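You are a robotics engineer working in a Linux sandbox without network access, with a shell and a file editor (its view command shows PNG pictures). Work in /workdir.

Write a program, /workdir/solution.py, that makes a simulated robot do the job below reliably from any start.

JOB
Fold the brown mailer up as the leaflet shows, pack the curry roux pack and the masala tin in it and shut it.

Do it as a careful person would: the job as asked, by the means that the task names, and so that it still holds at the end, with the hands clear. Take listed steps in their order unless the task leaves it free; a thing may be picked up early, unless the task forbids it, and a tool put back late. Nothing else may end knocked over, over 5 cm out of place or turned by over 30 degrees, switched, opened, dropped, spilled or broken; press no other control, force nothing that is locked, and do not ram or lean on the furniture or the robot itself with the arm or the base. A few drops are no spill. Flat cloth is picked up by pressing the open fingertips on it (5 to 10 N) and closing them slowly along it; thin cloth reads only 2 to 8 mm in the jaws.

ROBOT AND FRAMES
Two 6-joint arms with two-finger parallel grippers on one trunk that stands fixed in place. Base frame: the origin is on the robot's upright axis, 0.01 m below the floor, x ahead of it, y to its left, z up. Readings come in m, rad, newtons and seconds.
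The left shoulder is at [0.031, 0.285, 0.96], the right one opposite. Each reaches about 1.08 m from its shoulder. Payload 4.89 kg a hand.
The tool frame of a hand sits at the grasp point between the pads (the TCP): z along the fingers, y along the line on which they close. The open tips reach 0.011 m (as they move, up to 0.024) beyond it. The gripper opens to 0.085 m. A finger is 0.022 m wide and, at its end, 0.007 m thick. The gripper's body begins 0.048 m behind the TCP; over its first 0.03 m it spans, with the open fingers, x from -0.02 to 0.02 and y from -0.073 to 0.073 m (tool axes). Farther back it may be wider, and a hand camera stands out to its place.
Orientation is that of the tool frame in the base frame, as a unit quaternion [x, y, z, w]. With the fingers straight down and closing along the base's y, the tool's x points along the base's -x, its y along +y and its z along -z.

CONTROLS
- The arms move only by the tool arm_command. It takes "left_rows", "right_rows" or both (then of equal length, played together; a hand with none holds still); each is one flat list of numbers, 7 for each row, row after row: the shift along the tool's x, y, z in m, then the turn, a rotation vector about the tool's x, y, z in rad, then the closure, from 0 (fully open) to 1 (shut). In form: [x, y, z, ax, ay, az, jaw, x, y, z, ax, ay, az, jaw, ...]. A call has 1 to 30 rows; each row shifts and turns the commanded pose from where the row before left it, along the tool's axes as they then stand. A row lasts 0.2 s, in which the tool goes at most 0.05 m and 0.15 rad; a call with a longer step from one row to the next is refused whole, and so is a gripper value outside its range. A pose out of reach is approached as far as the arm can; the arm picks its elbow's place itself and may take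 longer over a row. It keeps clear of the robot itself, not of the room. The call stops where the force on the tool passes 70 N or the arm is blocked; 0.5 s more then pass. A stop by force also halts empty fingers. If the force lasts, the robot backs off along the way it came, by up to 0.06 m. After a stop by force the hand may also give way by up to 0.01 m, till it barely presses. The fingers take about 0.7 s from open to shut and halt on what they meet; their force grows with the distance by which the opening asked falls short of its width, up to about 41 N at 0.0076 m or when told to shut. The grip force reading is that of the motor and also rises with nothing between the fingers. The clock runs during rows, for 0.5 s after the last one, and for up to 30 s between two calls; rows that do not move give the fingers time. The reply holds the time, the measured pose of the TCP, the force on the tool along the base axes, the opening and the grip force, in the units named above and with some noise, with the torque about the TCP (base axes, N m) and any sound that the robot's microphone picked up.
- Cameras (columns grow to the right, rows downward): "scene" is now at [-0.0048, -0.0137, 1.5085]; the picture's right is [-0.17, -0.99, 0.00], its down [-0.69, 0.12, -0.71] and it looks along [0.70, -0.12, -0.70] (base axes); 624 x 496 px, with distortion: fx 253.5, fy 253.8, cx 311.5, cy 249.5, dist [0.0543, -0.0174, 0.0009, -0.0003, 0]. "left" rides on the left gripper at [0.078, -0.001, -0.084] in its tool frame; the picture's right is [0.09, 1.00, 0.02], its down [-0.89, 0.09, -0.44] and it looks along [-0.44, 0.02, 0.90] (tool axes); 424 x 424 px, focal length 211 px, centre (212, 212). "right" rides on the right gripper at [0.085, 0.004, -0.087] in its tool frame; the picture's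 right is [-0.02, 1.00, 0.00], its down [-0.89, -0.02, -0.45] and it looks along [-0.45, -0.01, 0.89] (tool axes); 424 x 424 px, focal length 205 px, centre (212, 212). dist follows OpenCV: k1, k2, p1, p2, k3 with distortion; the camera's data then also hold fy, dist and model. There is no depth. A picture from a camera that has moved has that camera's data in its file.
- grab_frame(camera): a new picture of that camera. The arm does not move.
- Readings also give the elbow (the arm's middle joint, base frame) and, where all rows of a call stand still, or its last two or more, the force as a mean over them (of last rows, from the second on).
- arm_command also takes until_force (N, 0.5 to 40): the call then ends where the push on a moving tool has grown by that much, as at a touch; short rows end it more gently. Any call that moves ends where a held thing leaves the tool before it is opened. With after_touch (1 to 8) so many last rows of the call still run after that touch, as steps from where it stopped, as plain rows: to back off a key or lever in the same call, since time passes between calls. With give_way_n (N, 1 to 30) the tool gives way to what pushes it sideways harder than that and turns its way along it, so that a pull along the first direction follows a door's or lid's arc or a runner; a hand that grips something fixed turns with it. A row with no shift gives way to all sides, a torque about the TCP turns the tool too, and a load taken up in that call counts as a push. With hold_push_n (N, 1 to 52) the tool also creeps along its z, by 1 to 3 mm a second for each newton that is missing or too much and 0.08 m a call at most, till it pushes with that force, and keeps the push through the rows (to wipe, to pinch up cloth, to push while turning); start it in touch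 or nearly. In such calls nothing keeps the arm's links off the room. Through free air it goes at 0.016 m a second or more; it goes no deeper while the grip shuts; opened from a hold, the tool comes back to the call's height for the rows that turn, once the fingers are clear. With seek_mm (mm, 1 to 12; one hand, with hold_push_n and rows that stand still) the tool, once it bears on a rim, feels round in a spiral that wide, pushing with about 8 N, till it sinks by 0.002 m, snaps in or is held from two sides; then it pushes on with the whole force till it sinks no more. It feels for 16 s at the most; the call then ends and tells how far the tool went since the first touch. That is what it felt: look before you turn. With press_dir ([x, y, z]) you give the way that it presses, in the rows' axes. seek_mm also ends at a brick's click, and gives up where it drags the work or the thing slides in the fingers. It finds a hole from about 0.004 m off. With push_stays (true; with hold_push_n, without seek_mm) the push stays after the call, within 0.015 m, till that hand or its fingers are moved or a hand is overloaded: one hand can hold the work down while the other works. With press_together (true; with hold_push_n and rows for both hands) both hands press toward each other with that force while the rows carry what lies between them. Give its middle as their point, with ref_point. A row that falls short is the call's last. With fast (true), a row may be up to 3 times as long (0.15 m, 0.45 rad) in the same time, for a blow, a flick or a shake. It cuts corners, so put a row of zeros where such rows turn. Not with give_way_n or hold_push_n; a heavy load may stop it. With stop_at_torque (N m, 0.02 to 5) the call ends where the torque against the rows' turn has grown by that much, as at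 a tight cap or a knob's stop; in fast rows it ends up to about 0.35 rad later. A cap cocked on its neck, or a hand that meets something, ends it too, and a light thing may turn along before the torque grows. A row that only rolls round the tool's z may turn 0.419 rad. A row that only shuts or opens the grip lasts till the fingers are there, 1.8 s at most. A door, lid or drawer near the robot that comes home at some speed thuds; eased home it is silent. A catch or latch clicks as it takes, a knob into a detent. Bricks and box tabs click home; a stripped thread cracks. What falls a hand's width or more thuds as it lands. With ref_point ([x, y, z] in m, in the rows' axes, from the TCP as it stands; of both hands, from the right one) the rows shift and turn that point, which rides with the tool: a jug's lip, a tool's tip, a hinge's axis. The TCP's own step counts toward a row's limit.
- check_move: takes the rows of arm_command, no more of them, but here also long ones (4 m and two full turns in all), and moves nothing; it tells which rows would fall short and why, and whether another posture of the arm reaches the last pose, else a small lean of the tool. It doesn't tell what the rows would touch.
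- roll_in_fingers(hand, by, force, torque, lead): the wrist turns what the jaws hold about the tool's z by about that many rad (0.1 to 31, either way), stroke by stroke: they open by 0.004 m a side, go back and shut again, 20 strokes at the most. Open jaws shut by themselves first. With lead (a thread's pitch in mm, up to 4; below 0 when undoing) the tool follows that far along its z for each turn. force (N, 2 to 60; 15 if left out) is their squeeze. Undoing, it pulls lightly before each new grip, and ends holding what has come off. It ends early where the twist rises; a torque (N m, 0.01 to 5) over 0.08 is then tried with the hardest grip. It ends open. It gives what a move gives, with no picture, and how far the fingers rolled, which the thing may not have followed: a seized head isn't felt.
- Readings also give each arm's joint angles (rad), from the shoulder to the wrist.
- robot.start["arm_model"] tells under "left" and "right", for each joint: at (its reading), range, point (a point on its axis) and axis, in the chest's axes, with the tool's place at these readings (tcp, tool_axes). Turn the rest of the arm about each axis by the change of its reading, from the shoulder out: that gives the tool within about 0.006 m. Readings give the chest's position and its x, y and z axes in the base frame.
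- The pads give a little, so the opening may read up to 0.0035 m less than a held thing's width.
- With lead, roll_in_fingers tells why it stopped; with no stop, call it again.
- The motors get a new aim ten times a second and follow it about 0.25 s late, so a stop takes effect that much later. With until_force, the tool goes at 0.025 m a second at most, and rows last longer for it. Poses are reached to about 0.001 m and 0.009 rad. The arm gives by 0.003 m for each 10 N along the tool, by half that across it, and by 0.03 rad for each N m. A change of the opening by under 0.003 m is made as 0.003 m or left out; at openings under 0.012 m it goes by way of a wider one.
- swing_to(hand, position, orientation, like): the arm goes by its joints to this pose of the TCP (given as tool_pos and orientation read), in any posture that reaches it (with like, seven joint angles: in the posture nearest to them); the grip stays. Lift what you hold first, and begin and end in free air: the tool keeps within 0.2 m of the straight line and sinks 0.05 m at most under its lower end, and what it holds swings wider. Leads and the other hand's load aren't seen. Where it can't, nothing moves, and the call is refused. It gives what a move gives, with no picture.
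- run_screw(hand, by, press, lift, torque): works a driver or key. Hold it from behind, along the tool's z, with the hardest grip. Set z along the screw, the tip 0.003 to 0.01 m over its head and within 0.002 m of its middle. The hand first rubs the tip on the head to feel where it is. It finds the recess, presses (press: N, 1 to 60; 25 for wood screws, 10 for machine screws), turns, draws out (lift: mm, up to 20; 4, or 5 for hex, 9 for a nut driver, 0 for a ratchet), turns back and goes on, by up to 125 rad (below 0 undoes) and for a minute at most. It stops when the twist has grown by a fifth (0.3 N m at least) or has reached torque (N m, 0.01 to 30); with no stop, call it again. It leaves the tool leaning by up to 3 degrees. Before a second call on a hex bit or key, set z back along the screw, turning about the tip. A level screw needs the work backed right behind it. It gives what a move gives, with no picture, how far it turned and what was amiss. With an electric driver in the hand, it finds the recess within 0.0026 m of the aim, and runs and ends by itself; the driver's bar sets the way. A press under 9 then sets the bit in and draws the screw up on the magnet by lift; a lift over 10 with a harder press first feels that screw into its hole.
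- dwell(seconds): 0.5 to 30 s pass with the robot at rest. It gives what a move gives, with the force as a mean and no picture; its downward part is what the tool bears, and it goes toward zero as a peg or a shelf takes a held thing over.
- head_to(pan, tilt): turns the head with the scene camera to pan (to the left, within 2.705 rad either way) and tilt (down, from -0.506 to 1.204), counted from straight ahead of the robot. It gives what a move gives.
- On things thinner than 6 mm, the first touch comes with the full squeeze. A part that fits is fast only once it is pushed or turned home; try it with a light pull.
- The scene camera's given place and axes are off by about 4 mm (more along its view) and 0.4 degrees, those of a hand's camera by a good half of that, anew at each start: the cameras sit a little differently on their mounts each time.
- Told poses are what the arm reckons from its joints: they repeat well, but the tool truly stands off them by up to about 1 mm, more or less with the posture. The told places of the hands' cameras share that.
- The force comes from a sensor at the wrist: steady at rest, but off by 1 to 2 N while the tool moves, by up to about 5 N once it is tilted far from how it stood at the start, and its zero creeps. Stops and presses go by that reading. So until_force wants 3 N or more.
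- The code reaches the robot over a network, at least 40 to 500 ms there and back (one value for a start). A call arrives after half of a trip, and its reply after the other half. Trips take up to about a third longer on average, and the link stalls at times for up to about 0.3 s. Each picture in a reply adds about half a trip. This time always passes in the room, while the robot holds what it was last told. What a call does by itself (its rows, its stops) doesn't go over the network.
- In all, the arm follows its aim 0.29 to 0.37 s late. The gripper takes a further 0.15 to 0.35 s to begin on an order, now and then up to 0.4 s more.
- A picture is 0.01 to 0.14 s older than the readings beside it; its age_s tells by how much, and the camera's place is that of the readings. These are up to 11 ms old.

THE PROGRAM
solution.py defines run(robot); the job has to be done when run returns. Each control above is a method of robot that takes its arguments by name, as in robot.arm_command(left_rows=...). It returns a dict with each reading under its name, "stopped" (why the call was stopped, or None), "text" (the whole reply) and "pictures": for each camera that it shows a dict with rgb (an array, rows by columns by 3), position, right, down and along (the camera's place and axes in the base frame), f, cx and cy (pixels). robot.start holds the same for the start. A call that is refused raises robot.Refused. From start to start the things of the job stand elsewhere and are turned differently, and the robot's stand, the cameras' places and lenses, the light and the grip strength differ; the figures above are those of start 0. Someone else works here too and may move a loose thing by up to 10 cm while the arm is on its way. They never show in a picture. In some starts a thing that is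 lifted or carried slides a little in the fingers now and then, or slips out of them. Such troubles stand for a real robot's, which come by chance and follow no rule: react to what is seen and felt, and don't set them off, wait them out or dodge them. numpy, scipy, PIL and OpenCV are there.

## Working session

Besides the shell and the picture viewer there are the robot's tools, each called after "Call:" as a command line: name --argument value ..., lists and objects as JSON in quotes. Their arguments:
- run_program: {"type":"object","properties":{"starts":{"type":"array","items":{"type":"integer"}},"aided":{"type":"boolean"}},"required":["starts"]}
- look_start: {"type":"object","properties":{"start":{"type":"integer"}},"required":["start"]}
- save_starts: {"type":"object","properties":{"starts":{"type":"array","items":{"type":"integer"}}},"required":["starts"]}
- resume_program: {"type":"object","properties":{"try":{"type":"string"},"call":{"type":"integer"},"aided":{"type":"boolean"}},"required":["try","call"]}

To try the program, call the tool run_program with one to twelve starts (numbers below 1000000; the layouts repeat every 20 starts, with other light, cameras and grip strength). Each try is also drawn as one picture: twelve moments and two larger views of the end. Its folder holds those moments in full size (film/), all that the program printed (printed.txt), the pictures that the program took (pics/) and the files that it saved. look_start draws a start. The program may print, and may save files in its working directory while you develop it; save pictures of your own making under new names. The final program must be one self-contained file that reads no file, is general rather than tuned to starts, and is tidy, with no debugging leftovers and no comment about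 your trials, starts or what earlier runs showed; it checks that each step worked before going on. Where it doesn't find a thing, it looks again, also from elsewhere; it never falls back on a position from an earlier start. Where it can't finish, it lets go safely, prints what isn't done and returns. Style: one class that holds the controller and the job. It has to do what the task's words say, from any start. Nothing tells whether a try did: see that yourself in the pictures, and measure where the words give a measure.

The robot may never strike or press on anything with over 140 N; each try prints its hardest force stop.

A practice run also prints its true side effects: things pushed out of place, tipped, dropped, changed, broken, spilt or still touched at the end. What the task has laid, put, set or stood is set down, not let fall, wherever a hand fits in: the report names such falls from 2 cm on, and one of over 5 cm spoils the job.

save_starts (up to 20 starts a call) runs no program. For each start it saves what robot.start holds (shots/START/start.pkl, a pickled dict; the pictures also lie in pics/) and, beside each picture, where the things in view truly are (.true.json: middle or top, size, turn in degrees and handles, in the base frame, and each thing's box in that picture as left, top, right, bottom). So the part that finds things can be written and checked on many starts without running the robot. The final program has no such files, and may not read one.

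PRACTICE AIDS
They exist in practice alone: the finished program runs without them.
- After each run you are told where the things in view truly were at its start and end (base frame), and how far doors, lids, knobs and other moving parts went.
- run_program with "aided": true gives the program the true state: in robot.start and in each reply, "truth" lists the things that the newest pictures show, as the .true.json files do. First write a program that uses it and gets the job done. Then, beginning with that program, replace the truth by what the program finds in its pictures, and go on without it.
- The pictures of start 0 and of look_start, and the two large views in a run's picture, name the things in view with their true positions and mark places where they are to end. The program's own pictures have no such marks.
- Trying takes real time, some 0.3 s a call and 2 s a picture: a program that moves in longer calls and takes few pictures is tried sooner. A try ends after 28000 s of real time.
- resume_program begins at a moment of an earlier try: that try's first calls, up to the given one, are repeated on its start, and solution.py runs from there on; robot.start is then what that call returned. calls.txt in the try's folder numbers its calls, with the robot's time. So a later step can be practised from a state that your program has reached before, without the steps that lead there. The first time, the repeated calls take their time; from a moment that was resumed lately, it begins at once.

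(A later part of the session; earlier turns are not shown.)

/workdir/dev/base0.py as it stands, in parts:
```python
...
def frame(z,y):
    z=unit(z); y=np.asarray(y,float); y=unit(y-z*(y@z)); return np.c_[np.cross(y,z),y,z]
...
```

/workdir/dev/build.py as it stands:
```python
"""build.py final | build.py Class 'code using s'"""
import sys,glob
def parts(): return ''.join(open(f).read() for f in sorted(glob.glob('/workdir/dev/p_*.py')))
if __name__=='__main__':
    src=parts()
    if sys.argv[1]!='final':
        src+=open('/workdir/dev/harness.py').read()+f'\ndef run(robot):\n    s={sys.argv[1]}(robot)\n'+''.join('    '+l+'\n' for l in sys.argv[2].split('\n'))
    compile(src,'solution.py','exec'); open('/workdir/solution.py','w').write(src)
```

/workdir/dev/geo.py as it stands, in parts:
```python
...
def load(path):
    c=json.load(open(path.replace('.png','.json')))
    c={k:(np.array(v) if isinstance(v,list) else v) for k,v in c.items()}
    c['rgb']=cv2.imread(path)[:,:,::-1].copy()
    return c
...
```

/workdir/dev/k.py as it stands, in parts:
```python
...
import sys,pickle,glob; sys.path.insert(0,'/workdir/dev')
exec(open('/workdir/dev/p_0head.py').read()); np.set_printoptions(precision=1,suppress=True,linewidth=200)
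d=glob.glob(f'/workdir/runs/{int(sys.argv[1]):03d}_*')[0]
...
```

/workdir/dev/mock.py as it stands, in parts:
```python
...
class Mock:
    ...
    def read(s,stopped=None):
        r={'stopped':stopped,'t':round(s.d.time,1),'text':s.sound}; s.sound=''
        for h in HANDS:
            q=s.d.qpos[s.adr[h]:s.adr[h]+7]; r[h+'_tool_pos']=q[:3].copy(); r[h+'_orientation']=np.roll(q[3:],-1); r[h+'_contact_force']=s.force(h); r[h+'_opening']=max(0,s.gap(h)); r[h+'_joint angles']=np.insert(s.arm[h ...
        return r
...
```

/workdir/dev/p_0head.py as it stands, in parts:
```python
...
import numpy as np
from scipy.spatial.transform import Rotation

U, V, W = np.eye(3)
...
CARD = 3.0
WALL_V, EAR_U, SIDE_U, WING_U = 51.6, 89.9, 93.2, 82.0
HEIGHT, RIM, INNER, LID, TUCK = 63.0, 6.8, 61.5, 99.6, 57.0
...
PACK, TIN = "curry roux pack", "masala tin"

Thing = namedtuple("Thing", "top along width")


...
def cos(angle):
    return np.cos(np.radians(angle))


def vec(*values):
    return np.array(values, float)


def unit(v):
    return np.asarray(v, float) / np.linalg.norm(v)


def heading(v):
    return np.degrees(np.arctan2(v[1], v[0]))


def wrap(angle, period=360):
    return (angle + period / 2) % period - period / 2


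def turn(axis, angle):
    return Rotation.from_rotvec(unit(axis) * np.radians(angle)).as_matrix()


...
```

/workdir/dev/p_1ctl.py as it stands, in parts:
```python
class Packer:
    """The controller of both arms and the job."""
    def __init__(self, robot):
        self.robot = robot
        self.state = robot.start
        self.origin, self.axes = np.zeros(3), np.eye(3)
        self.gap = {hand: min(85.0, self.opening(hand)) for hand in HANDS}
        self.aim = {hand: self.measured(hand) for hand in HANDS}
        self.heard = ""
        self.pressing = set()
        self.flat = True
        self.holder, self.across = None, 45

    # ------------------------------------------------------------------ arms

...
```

Call:
save_starts --starts '[40,41,42,43,44,45,46,47,48,49,50,51,52,53,54,55,56,57,58,59]'

```text
shots/40: start.pkl, pics/000_scene.true.json, pics/000_right.true.json, pics/000_left.true.json
shots/41: start.pkl, pics/000_scene.true.json, pics/000_right.true.json, pics/000_left.true.json
shots/42: start.pkl, pics/000_scene.true.json, pics/000_right.true.json, pics/000_left.true.json
shots/43: start.pkl, pics/000_scene.true.json, pics/000_right.true.json, pics/000_left.true.json
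shots/44: start.pkl, pics/000_scene.true.json, pics/000_right.true.json, pics/000_left.true.json
shots/45: start.pkl, pics/000_scene.true.json, pics/000_right.true.json, pics/000_left.true.json
shots/46: start.pkl, pics/000_scene.true.json, pics/000_right.true.json, pics/000_left.true.json
shots/47: start.pkl, pics/000_scene.true.json, pics/000_right.true.json, pics/000_left.true.json
shots/48: start.pkl, pics/000_scene.true.json, pics/000_right.true.json, pics/000_left.true.json
shots/49: start.pkl, pics/000_scene.true.json, pics/000_right.true.json, pics/000_left.true.json
shots/50: start.pkl, pics/000_scene.true.json, pics/000_right.true.json, pics/000_left.true.json
shots/51: start.pkl, pics/000_scene.true.json, pics/000_right.true.json, pics/000_left.true.json
shots/52: start.pkl, pics/000_scene.true.json, pics/000_right.true.json, pics/000_left.true.json
shots/53: start.pkl, pics/000_scene.true.json, pics/000_right.true.json, pics/000_left.true.json
shots/54: start.pkl, pics/000_scene.true.json, pics/000_right.true.json, pics/000_left.true.json
shots/55: start.pkl, pics/000_scene.true.json, pics/000_right.true.json, pics/000_left.true.json
shots/56: start.pkl, pics/000_scene.true.json, pics/000_right.true.json, pics/000_left.true.json
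shots/57: start.pkl, pics/000_scene.true.json, pics/000_right.true.json, pics/000_left.true.json
shots/58: start.pkl, pics/000_scene.true.json, pics/000_right.true.json, pics/000_left.true.json
shots/59: start.pkl, pics/000_scene.true.json, pics/000_right.true.json, pics/000_left.true.json
```

```bash
cd /workdir && python3 - <<'E'
import json,glob,numpy as np
S={}
for s in [*range(20),*range(40,60)]:
    T={}
    for f in glob.glob(f'shots/{s}/pics/*.true.json'): T.update({t['name']:t for t in json.load(open(f))['things']})
    for n in ('brown mailer','curry roux pack','masala tin'):
        if n in T: S.setdefault(n,[]).append([*T[n]['size'],T[n]['foot_top_z'][1]-T[n]['foot_top_z'][0],T[n]['tilt']/1000,T[n]['foot_top_z'][0]])
for n,v in S.items(): print(n,len(v),(np.min(v,0)*1000).round(1),(np.max(v,0)*1000).round(1))
print(T['curry roux pack']); print(T.get('brown mailer inside'))
E
```

```text
brown mailer 40 [186. 103.   3.   3.   0. 730.] [186. 103.   3.   3.   0. 750.]
curry roux pack 40 [107.  50.  17.  17.   0. 730.] [124.  58.  19.  20.   0. 750.]
masala tin 40 [ 51.  51.  17.  17.   0. 730.] [ 60.  60.  19.  19.   0. 750.]
{'name': 'curry roux pack', 'centre': [0.936, 0.224, 0.749], 'size': [0.118, 0.055, 0.017], 'yaw': -42.0, 'tilt': 0, 'foot_top_z': [0.741, 0.758], 'box': [222, 257, 270, 296]}
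{'name': 'brown mailer inside', 'top': [0.769, -0.051, 0.744], 'size': [0.142, 0.076], 'yaw': 149.0}
```

```bash
cd /workdir && python3 - <<'E'
s=open('dev/p_0head.py').read()
s=s.replace('''Thing = namedtuple("Thing", "top along width")
''','''SIZES, THICK = {PACK: (115, 54), TIN: (56, 56)}, 18.0

Thing = namedtuple("Thing", "top along length width")
Panel = namedtuple("Panel", "parent pivot axis corners marks outward")
View = namedtuple("View", "camera rgb position axes focal centre dist tints")
''').replace("from scipy.spatial.transform import Rotation","from scipy.optimize import least_squares\nfrom scipy.spatial.transform import Rotation")
open('dev/p_0head.py','w').write(s)
E
cat > dev/p_0model.py <<'E'
def panel(parent, outline):
    """A panel of the flat blank; the first two corners of its outline lie on its crease."""
    corners = np.c_[outline, np.full(len(outline), CARD / 2)]
    marks, outward = [], []
    for a, b in zip(corners, np.roll(corners, -1, 0)):
        count, normal = 1 + int(np.linalg.norm(b - a) / 7), unit(np.cross(b - a, W))
        marks += [a + (b - a) * (k + 0.5) / count for k in range(count)]
        outward += [normal * np.sign(normal @ (a - corners.mean(0)))] * count
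    return Panel(parent, corners[0], np.cross(W, outward[0]), corners, np.array(marks), np.array(outward))


def blank():
    """The mailer's panels, parents first; those that come in pairs are named with the sign of their U."""
    def mirrored(*half):
        return [(-half[0][0], half[0][1]), *half, *[(-u, v) for u, v in half[:0:-1]]]

    def strip(side, start, width, wide, narrow):
        return vec((start, -wide), (start, wide), (start + width, narrow), (start + width, -narrow)) * (side, 1)

    lid = WALL_V + HEIGHT
    tuck = lid + LID
    panels = {"floor": panel(None, mirrored((SIDE_U, -WALL_V), (SIDE_U, WALL_V))),
              "front": panel("floor", mirrored((EAR_U, -WALL_V), (EAR_U, -lid))),
              "back": panel("floor", mirrored((EAR_U, WALL_V), (EAR_U, lid))),
              "lid": panel("back", mirrored((WING_U, lid), (WING_U, tuck))),
              "tuck": panel("lid", mirrored((79, tuck), (79, 252), (73, 265), (60, tuck + TUCK)))}
    ear = vec((EAR_U, 112.6), (EAR_U, 55), (133, 55), (137, 59), (137, 97), (112, 111))
    wing = vec((WING_U, 208), (WING_U, 117), (92, 118), (105, 124), (120, 138), (137, 160), (137, 189))
    for side in (1, -1):
        panels["front ear", side] = panel("front", ear * (side, -1))
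        panels["back ear", side] = panel("back", ear * (side, 1))
        panels["outer", side] = panel("floor", strip(side, SIDE_U, HEIGHT, 53, 53))
        panels["rim", side] = panel(("outer", side), strip(side, SIDE_U + HEIGHT, RIM, 49, 49))
        panels["inner", side] = panel(("rim", side), strip(side, SIDE_U + HEIGHT + RIM, INNER, 49, 46))
        panels["wing", side] = panel("lid", wing * (side, 1))
    return panels


PANELS = blank()


def posed(origin, axes, angles):
    """Each panel's turn and shift from the flat blank into the base frame."""
    poses = {None: (axes, origin)}
    for name, part in PANELS.items():
        swing, shift = poses[part.parent]
        folded = swing @ turn(part.axis, angles[name]) if angles[name] else swing
        poses[name] = folded, shift + (swing - folded) @ part.pivot
    return poses


def project(view, points):
    """The pixels at which a camera sees points of the base frame."""
    local = (points - view.position) @ view.axes
    depth = np.maximum(local[..., 2], 0.3 * np.linalg.norm(local, axis=-1))
    x, y = local[..., 0] / depth, local[..., 1] / depth
    k1, k2, p1, p2, k3 = view.dist
    r = np.minimum(x * x + y * y, 3)
    gain = 1 + r * (k1 + r * (k2 + r * k3)) + 2 * (p1 * y + p2 * x)
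    return np.stack([x * gain + p2 * r, y * gain + p1 * r], -1) * view.focal + view.centre


def sample(image, pixels):
    """The image's values at a grid of pixels, and 0 outside it."""
    return cv2.remap(image, pixels.astype(np.float32), None, cv2.INTER_LINEAR)


def grid(centre, half, cell):
    """A level square of points round a centre."""
    steps = cell * np.arange(-(half // cell), half // cell + 1)
    return centre + steps[:, None, None] * U + steps[None, :, None] * V


def remounted(view, error):
    """The view with its camera shifted and turned along its own axes."""
    return view._replace(position=view.position + view.axes @ error[:3],
                         axes=view.axes @ Rotation.from_rotvec(error[3:], degrees=True).as_matrix())


def table_grey(view, centre):
    """The colour that the bare table has in a view, scaled to a mean of 1."""
    colours = sample(view.rgb, project(view, grid(centre, 400, 10)[25:55])).reshape(-1, 3)
    colours = colours[colours.min(1) > 0.35 * np.percentile(colours[colours.min(1) > 0], 75)]
    cast = np.ptp(np.log(colours), axis=1)
    grey = np.median(colours[cast <= np.percentile(cast, 10) + 0.12], axis=0)
    return grey / grey.mean()


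def tinted(view, grey):
    """The view in balanced colours, with a map from -1 to 1 for the card and each thing; 0 behind the fingers."""
    rgb = view.rgb / grey
    logs = np.log(rgb)
    red, yellow = logs[..., 0] - logs[..., 1], logs[..., 1] - logs[..., 2]
    tests = {"card": [(red + yellow - 0.31) / 0.11, (red - 0.02) / 0.04, (yellow - red + 0.14) / 0.06],
             PACK: [(red - 1.5 * yellow - 0.18) / 0.1, (red - 0.25) / 0.1],
             TIN: [(-red - 0.14) / 0.1, (yellow - 0.14) / 0.1]}
    x, y = np.moveaxis((np.indices(red.shape[::-1]).T - view.centre) / view.focal, -1, 0)
    clear = (view.camera == "scene") | (y < 0.07 + 0.5 * np.maximum(0, abs(x) - 0.15))
    tints = {name: np.clip(np.min(test, axis=0), -1, 1) * (clear | (name != "card")) for name, test in tests.items()}
    return view._replace(rgb=rgb, tints=tints)


def silhouette(poses, shape, to_pixels):
    """The mask that the mailer covers in an image."""
    mask = np.zeros(shape, np.uint8)
    for name, part in PANELS.items():
        swing, shift = poses[name]
        slab = np.r_[part.corners - CARD / 2 * W, part.corners + CARD / 2 * W]
        hull = cv2.convexHull(np.int32(16 * to_pixels(slab @ swing.T + shift)))
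        cv2.fillConvexPoly(mask, hull, 1, shift=4)
    return mask


def cover(views, poses):
    """How well the mailer in these poses covers the card, and only the card, in the views."""
    return sum(view.tints["card"][silhouette(poses, view.rgb.shape[:2], lambda p: project(view, p)) > 0].sum()
               for view in views)


def outline(view, poses, radius):
    """Pair points of the mailer's silhouette with the card's edges found within `radius` pixels of them.

    Returns the points on the blank by panel, and each one's outward direction and found place in the picture.
    """
    mask = silhouette(poses, view.rgb.shape[:2], lambda p: project(view, p)).astype(np.float32)
    warmth = view.rgb @ np.float32((0.5, 0.5, -1))
    steps = np.arange(-radius - 2.5, radius + 2.6, 0.5)
    marks, normals, found = {}, [], []
    for name, part in PANELS.items():
        swing, shift = poses[name]

        def seen(offset):
            return project(view, (part.marks + offset) @ swing.T + shift)

        normal = (seen(np.cross(part.outward, W)) - seen(0))[:, ::-1] * (1, -1)
        normal /= np.linalg.norm(normal, axis=1, keepdims=True) + 1e-9
        normal *= np.sign(((seen(part.outward) - seen(0)) * normal).sum(1, keepdims=True))
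        face = CARD / 2 * W * np.sign(((seen(W) - seen(0)) * normal).sum(1, keepdims=True))
        across = seen(face)[:, None] + steps[:, None] * normal[:, None]
        covered, card, warm = (sample(image, across) for image in (mask, view.tints["card"], warmth))
        drop = warm[:, 3:-5] - warm[:, 5:-3]
        likely = (card[:, :-10] > 0) & (card[:, 10:] < 0.5) & (card[:, 10:] != 0)
        peaks = likely * (drop[:, 1:-1] > drop[:, :-2]) * (drop[:, 1:-1] >= drop[:, 2:]) * drop[:, 1:-1]
        rows = np.flatnonzero((peaks.max(1) > 1) & (covered[:, len(steps) // 2 + 4] < 0.1))
        best = (peaks[rows] / (1 + (steps[5:-5] / radius) ** 2)).argmax(1)
        before, peak, after = (drop[rows, best + k] for k in range(3))
        fine = 0.25 * (before - after) / (before - 2 * peak + after)
        marks[name] = (part.marks + face)[rows]
        normals.append(normal[rows])
        found.append(across[rows, best + 5] + fine[:, None] * normal[rows])
    return marks, np.vstack(normals), np.vstack(found)


def misses(view, poses, marks, normals, found):
    """By how many pixels the silhouette's points lie outside the edges found for them."""
    points = np.vstack([part @ poses[name][0].T + poses[name][1] for name, part in marks.items()])
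    return ((project(view, points) - found) * normals).sum(1)


def spotted(view, name, centre, half):
    """The things of about the right colour and size that lie on the level of `centre`, each with its misfit."""
    points = grid(centre, half, 1.5)
    masks = [np.uint8(sample(view.tints[name], project(view, points + height * W)) > 0) for height in (3, THICK)]
    for mask in masks:
        joined = cv2.morphologyEx(mask, cv2.MORPH_CLOSE, np.ones((5, 5), np.uint8))
        for contour in cv2.findContours(joined, cv2.RETR_EXTERNAL, cv2.CHAIN_APPROX_SIMPLE)[0]:
            cv2.fillConvexPoly(mask, cv2.convexHull(contour), 1)
    for contour in cv2.findContours(masks[0] & masks[1], cv2.RETR_EXTERNAL, cv2.CHAIN_APPROX_SIMPLE)[0]:
        middle, sides, angle = cv2.minAreaRect(np.float32(points[contour[:, 0, 1], contour[:, 0, 0], :2]))
        along = turn(W, angle + 90 * (sides[1] > sides[0])) @ U
        thing = Thing(vec(*middle, centre[2] + THICK), along, max(sides), min(sides))
        misfit = np.abs(vec(thing.length, thing.width) / SIZES[name] - 1).max()
        if misfit < 0.35:
            yield misfit, thing


E
cat > dev/p_2see.py <<'E'

    # ---------------------------------------------------------------- seeing

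    def grab(self, *cameras):
        """New views from these cameras."""
        views = []
        for camera in cameras:
            shot = self.robot.grab_frame(camera=camera)["pictures"][camera]
            view = View(camera, cv2.GaussianBlur(np.float32(shot["rgb"]), (0, 0), 0.7) + 4,
                        1000 * vec(*shot["position"]), np.c_[shot["right"], shot["down"], shot["along"]],
                        vec(shot["f"], shot.get("fy", shot["f"])), vec(shot["cx"], shot["cy"]),
                        shot.get("dist", np.zeros(5)), None)
            grey = self.greys[camera] if camera in self.greys else table_grey(view, self.origin)
            views.append(tinted(remounted(view, self.mounts[camera]), grey))
        return views

    def search(self, views, radius, turns):
        """The origin and axes near the known ones at which the mailer fits best, and how much better that is."""
        cell, half, best, known = 4, 340, (-np.inf,), 0
        cards = [sample(view.tints["card"], project(view, grid(self.origin, half + radius, cell))) for view in views]
        for angle in turns:
            axes = turn(W, angle) @ self.axes
            poses, scores = posed(self.origin, axes, self.angles), 0
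            for view, card in zip(views, cards):
                def cast(points):
                    rays = points - view.position
                    ground = view.position + rays * (self.origin - view.position)[2] / np.minimum(rays[:, 2:], -20)
                    return (ground - self.origin + half)[:, 1::-1] / cell

                mask = np.float32(silhouette(poses, (2 * half // cell + 1,) * 2, cast))
                scores += cv2.matchTemplate(card, 2 * mask - cv2.dilate(mask, np.ones((9, 9))), cv2.TM_CCORR)
            place = grid(self.origin, radius, cell)[np.unravel_index(scores.argmax(), scores.shape)]
            best = max(best, (scores.max(), place, axes), key=lambda fit: fit[0])
            known = scores[radius // cell, radius // cell] if angle == 0 else known
        return *best[1:], best[0] - known

    def refine(self, views, creases=(), height=0.0, mounts=()):
        """Fit the mailer's pose to its edges, and with it some creases, the table's height and cameras' mounts.

        Returns how many points of its silhouette then lie on an edge.
        """
        spread = vec(30, 30, height, 10, *[15] * len(creases), *[s for name in mounts for s in MOUNT_ERROR[name]])

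        def state(scaled):
            change = scaled * spread
            angles = {**self.angles, **{name: self.angles[name] + d for name, d in zip(creases, change[4:])}}
            errors = dict(zip(mounts, change[4 + len(creases):].reshape(-1, 6)))
            return (self.origin + change[:3], turn(W, change[3]) @ self.axes, angles), errors

        def scene(scaled):
            mailer, errors = state(scaled)
            poses = posed(*mailer)
            return [(remounted(view, errors[view.camera]) if view.camera in errors else view, poses) for view in views]

        def residuals(scaled):
            return np.concatenate([misses(*pair, *edges) for pair, edges in zip(scene(scaled), found)])

        scaled = np.zeros(len(spread))
        for radius in (7, 4, 2.5, 2.5):
            found = [outline(*pair, radius) for pair in scene(scaled)]
            for _ in range(2):
                weights = 1 / np.hypot(1, residuals(scaled) / (radius / 5))
                scaled = least_squares(lambda x: np.r_[weights * residuals(x), x], scaled, method="lm", ftol=0.01).x
        (self.origin, self.axes, self.angles), errors = state(scaled)
        for name, error in errors.items():
            self.mounts[name] = self.mounts[name] + error
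        return np.count_nonzero(np.abs(residuals(scaled)) < 1)
E
sed -i 's/^SIZES, THICK.*/&\nMOUNT_ERROR = {camera: share * np.array((4, 4, 6, 0.4, 0.4, 0.4))\n               for camera, share in (("scene", 1), ("left", 0.55), ("right", 0.55))}/' dev/p_0head.py
python3 - <<'E'
s=open('/workdir/dev/p_1ctl.py').read()
s=s.replace('''        self.flat = True
''','''        self.flat = True
        self.angles = dict.fromkeys(PANELS, 0.0)
        self.mounts, self.greys = dict.fromkeys(MOUNT_ERROR, np.zeros(6)), {}
''')
open('/workdir/dev/p_1ctl.py','w').write(s)
E
cat > dev/vis.py <<'E'
"""offline vision test bed"""
import sys,pickle,glob,time; sys.path.insert(0,'/workdir/dev')
import build
exec(compile(build.parts(),'parts','exec')); np.set_printoptions(precision=1,suppress=True,linewidth=220)
class Replay:
    def __init__(s,state): s.start=state
    def grab_frame(s,camera): return {'pictures':s.pics}
def chk(d,n): return pickle.load(open(f'{d}/chk_{n:03d}.pkl','rb'))
def views(s,c): s.robot.pics=c['pics']; return s.grab(*c['pics'])
def draw(s,v,k=2,tint=None):
    im=np.clip(v.rgb*130/np.median(v.rgb[:200]),0,255) if not tint else np.dstack([127+127*v.tints[tint]]*3)
    im=cv2.resize(im[:,:,::-1].astype(np.uint8),None,fx=k,fy=k,interpolation=cv2.INTER_CUBIC); P=posed(s.origin,s.axes,s.angles)
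    for n,p in PANELS.items(): cv2.polylines(im,[np.int32(16*((project(v,p.corners@P[n][0].T+P[n][1])+.5)*k-.5))],True,(255,0,0),1,16,4)
    for q in outline(v,P,2.5)[2]: cv2.circle(im,tuple(np.int32((q+.5)*k)),1,(0,255,0),-1)
    return im
def mont(ims,cols,name='a'):
    h,w=ims[0].shape[:2]; ims=[cv2.resize(i,(w,h)) for i in ims]; ims+=[0*ims[0]]*(-len(ims)%cols); cv2.imwrite(f'/workdir/pics/{name}.png',np.vstack([np.hstack(ims[k:k+cols]) for k in range(0,len(ims),cols)]))
def true_pose(T):
    P={'brown mailer':(0,0),'front wall':(0,-51.6),'back wall':(0,51.6),'left outer wall':(-93.2,0),'right outer wall':(93.2,0)}
    for n,sg in(('left',-1),('right',1)):
        if n+' outer wall' in T: P[n+' wall top']=((93.2+63*cos(T[n+' outer wall']['now']))*sg,0)
    P={k:v for k,v in P.items() if k in T}
    a=np.array([complex(*P[k]) for k in P]); b=np.array([complex(*T[k].get('pivot',T[k]['centre'])[:2])*1000 for k in P])
    z=np.sum((b-b.mean())*np.conj(a-a.mean())); z/=abs(z); c=b.mean()-z*a.mean()
    return np.array([c.real,c.imag,T['brown mailer']['foot_top_z'][0]*1000]),np.degrees(np.angle(z))
E
cat > /tmp/t.py <<'E'
exec(open('/workdir/dev/vis.py').read())
ims=[]; R={}
for d in sorted(glob.glob('runs/029_*')):
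    C=[chk(d,n) for n in range(1,8)]; T={}
    for c in C[:4]: T.update(c['truth'])
    o,yaw=true_pose(T); s=Packer(Replay(C[0]['state'])); s.origin=vec(800,0,740); t=time.time()
    err=lambda:np.r_[s.origin-o,wrap(heading(s.axes[:,0])-yaw)]
    v=views(s,C[0]); s.origin,s.axes,g=s.search(v,320,range(0,360,5)); a=err(); t1=time.time(); n=s.refine(v,height=20); b=err(); t2=time.time()
    vs=sum([views(s,c) for c in C[:4]],[]); m=s.refine(vs,height=20,mounts=list(MOUNT_ERROR))
    print(d[-2:],a,b,n,err(),m,'touch',round(1000*C[6]['state']['left_tool_pos'][2]-27-o[2],1),'t %.1f %.1f %.1f'%(t1-t,t2-t1,time.time()-t2)); print('    ',*[np.array2string(x,precision=2) for x in s.mounts.values()])
    R[d]=(s.origin,s.axes,s.mounts); ims.append(draw(s,views(s,C[3])[1],1,'card'))
pickle.dump(R,open('/tmp/cal.pkl','wb')); mont(ims,4)
E
python3 /tmp/t.py
```

```text
21 [-0.1 -3.  -6.  -1. ] [-1.1 -0.5 -1.4  0.2] 206 [-0.2  0.3 -2.   0.1] 1705 touch -0.9 t 0.7 0.1 0.8
     [-2.07  3.57 -8.4   0.02 -0.39  0.09] [ 0.41  1.71  5.13 -0.22 -0.14 -0.11] [ 0.27  1.98  1.82  0.2   0.03 -0.14]
22 [ 0.7 -2.7 -6.   2.1] [ 3.1 -0.4 -3.3  0. ] 214 [ 0.7 -0.2  1.  -0.1] 1025 touch 2.0 t 0.7 0.1 0.8
     [-0.93 -0.02 -6.16  0.08  0.01 -0.19] [ 1.47  1.94  0.82 -0.06  0.06 -0.08] [ 0.93 -1.47 -3.96 -0.01 -0.03  0.14]
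28 [-0.1  2.4 -6.  -0.8] [-0.1  3.2 -2.3 -0.1] 212 [-0.4 -0.6 -0.3 -0.1] 948 touch -0.1 t 0.7 0.1 0.8
     [ 0.34  0.69 -3.71  0.24  0.4   0.01] [ 0.33  2.58 -4.16 -0.11  0.02  0.45] [ 1.23 -1.42  0.94  0.07 -0.26  0.04]
31 [-6.9  0.1 10.  -0.4] [ 0.8 -0.9  0.4 -0.1] 121 [ 0.  -0.5 -1.3 -0. ] 1364 touch -0.4 t 0.7 0.1 0.8
     [ 2.67 -1.33 -5.04 -0.    0.08 -0.1 ] [ 0.21 -2.37 -0.8  -0.12  0.18  0.17] [ 4.02  0.17 -0.5   0.27 -0.32  0.09]
33 [ 5.1  3.6 -2.  -2.7] [ 0.8  3.3 -2.5 -0.3] 240 [ 0.5  0.2  1.2 -0.3] 829 touch 50.9 t 0.7 0.1 0.8
     [ 0.22 -1.45  2.14  0.19  0.23 -0.04] [ 0.19  3.38 -6.71  0.07  0.12 -0.01] [ 0.51  0.77 -4.4  -0.02 -0.36 -0.14]
34 [-0.6 -4.4  4.  -2.3] [-1.3 -1.5  3.7  0.2] 180 [ 0.  -0.4  0.2  0.1] 1000 touch 88.3 t 0.7 0.1 0.8
     [-0.02  1.21  1.55 -0.04 -0.05 -0.  ] [ 2.45  3.36  0.91 -0.09  0.09 -0.19] [ 1.84  0.95  2.58  0.23 -0.12  0.01]
37 [ 0.8  1.  -7.  -0.8] [0.9 1.6 1.2 0.1] 133 [ 0.2 -1.1  1.8  0. ] 1274 touch 0.7 t 0.8 0.1 0.8
     [-1.29 -1.61  3.48  0.25  0.2   0.2 ] [ 3.24  1.04 -3.95 -0.02  0.04  0.06] [-0.43 -1.44  1.55  0.12 -0.12  0.05]
38 [-3.9 -7.8  1.   2.5] [-0.5 -1.1 -5.8  0.1] 226 [-0.1  0.4 -0.3 -0.1] 822 touch -0.6 t 0.7 0.1 0.8
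     [ 0.05  0.92 -6.42  0.39 -0.12 -0.52] [-1.01  1.22 -0.26 -0.13  0.03  0.02] [ 0.33  0.58 -4.99 -0.17  0.17  0.04]
```

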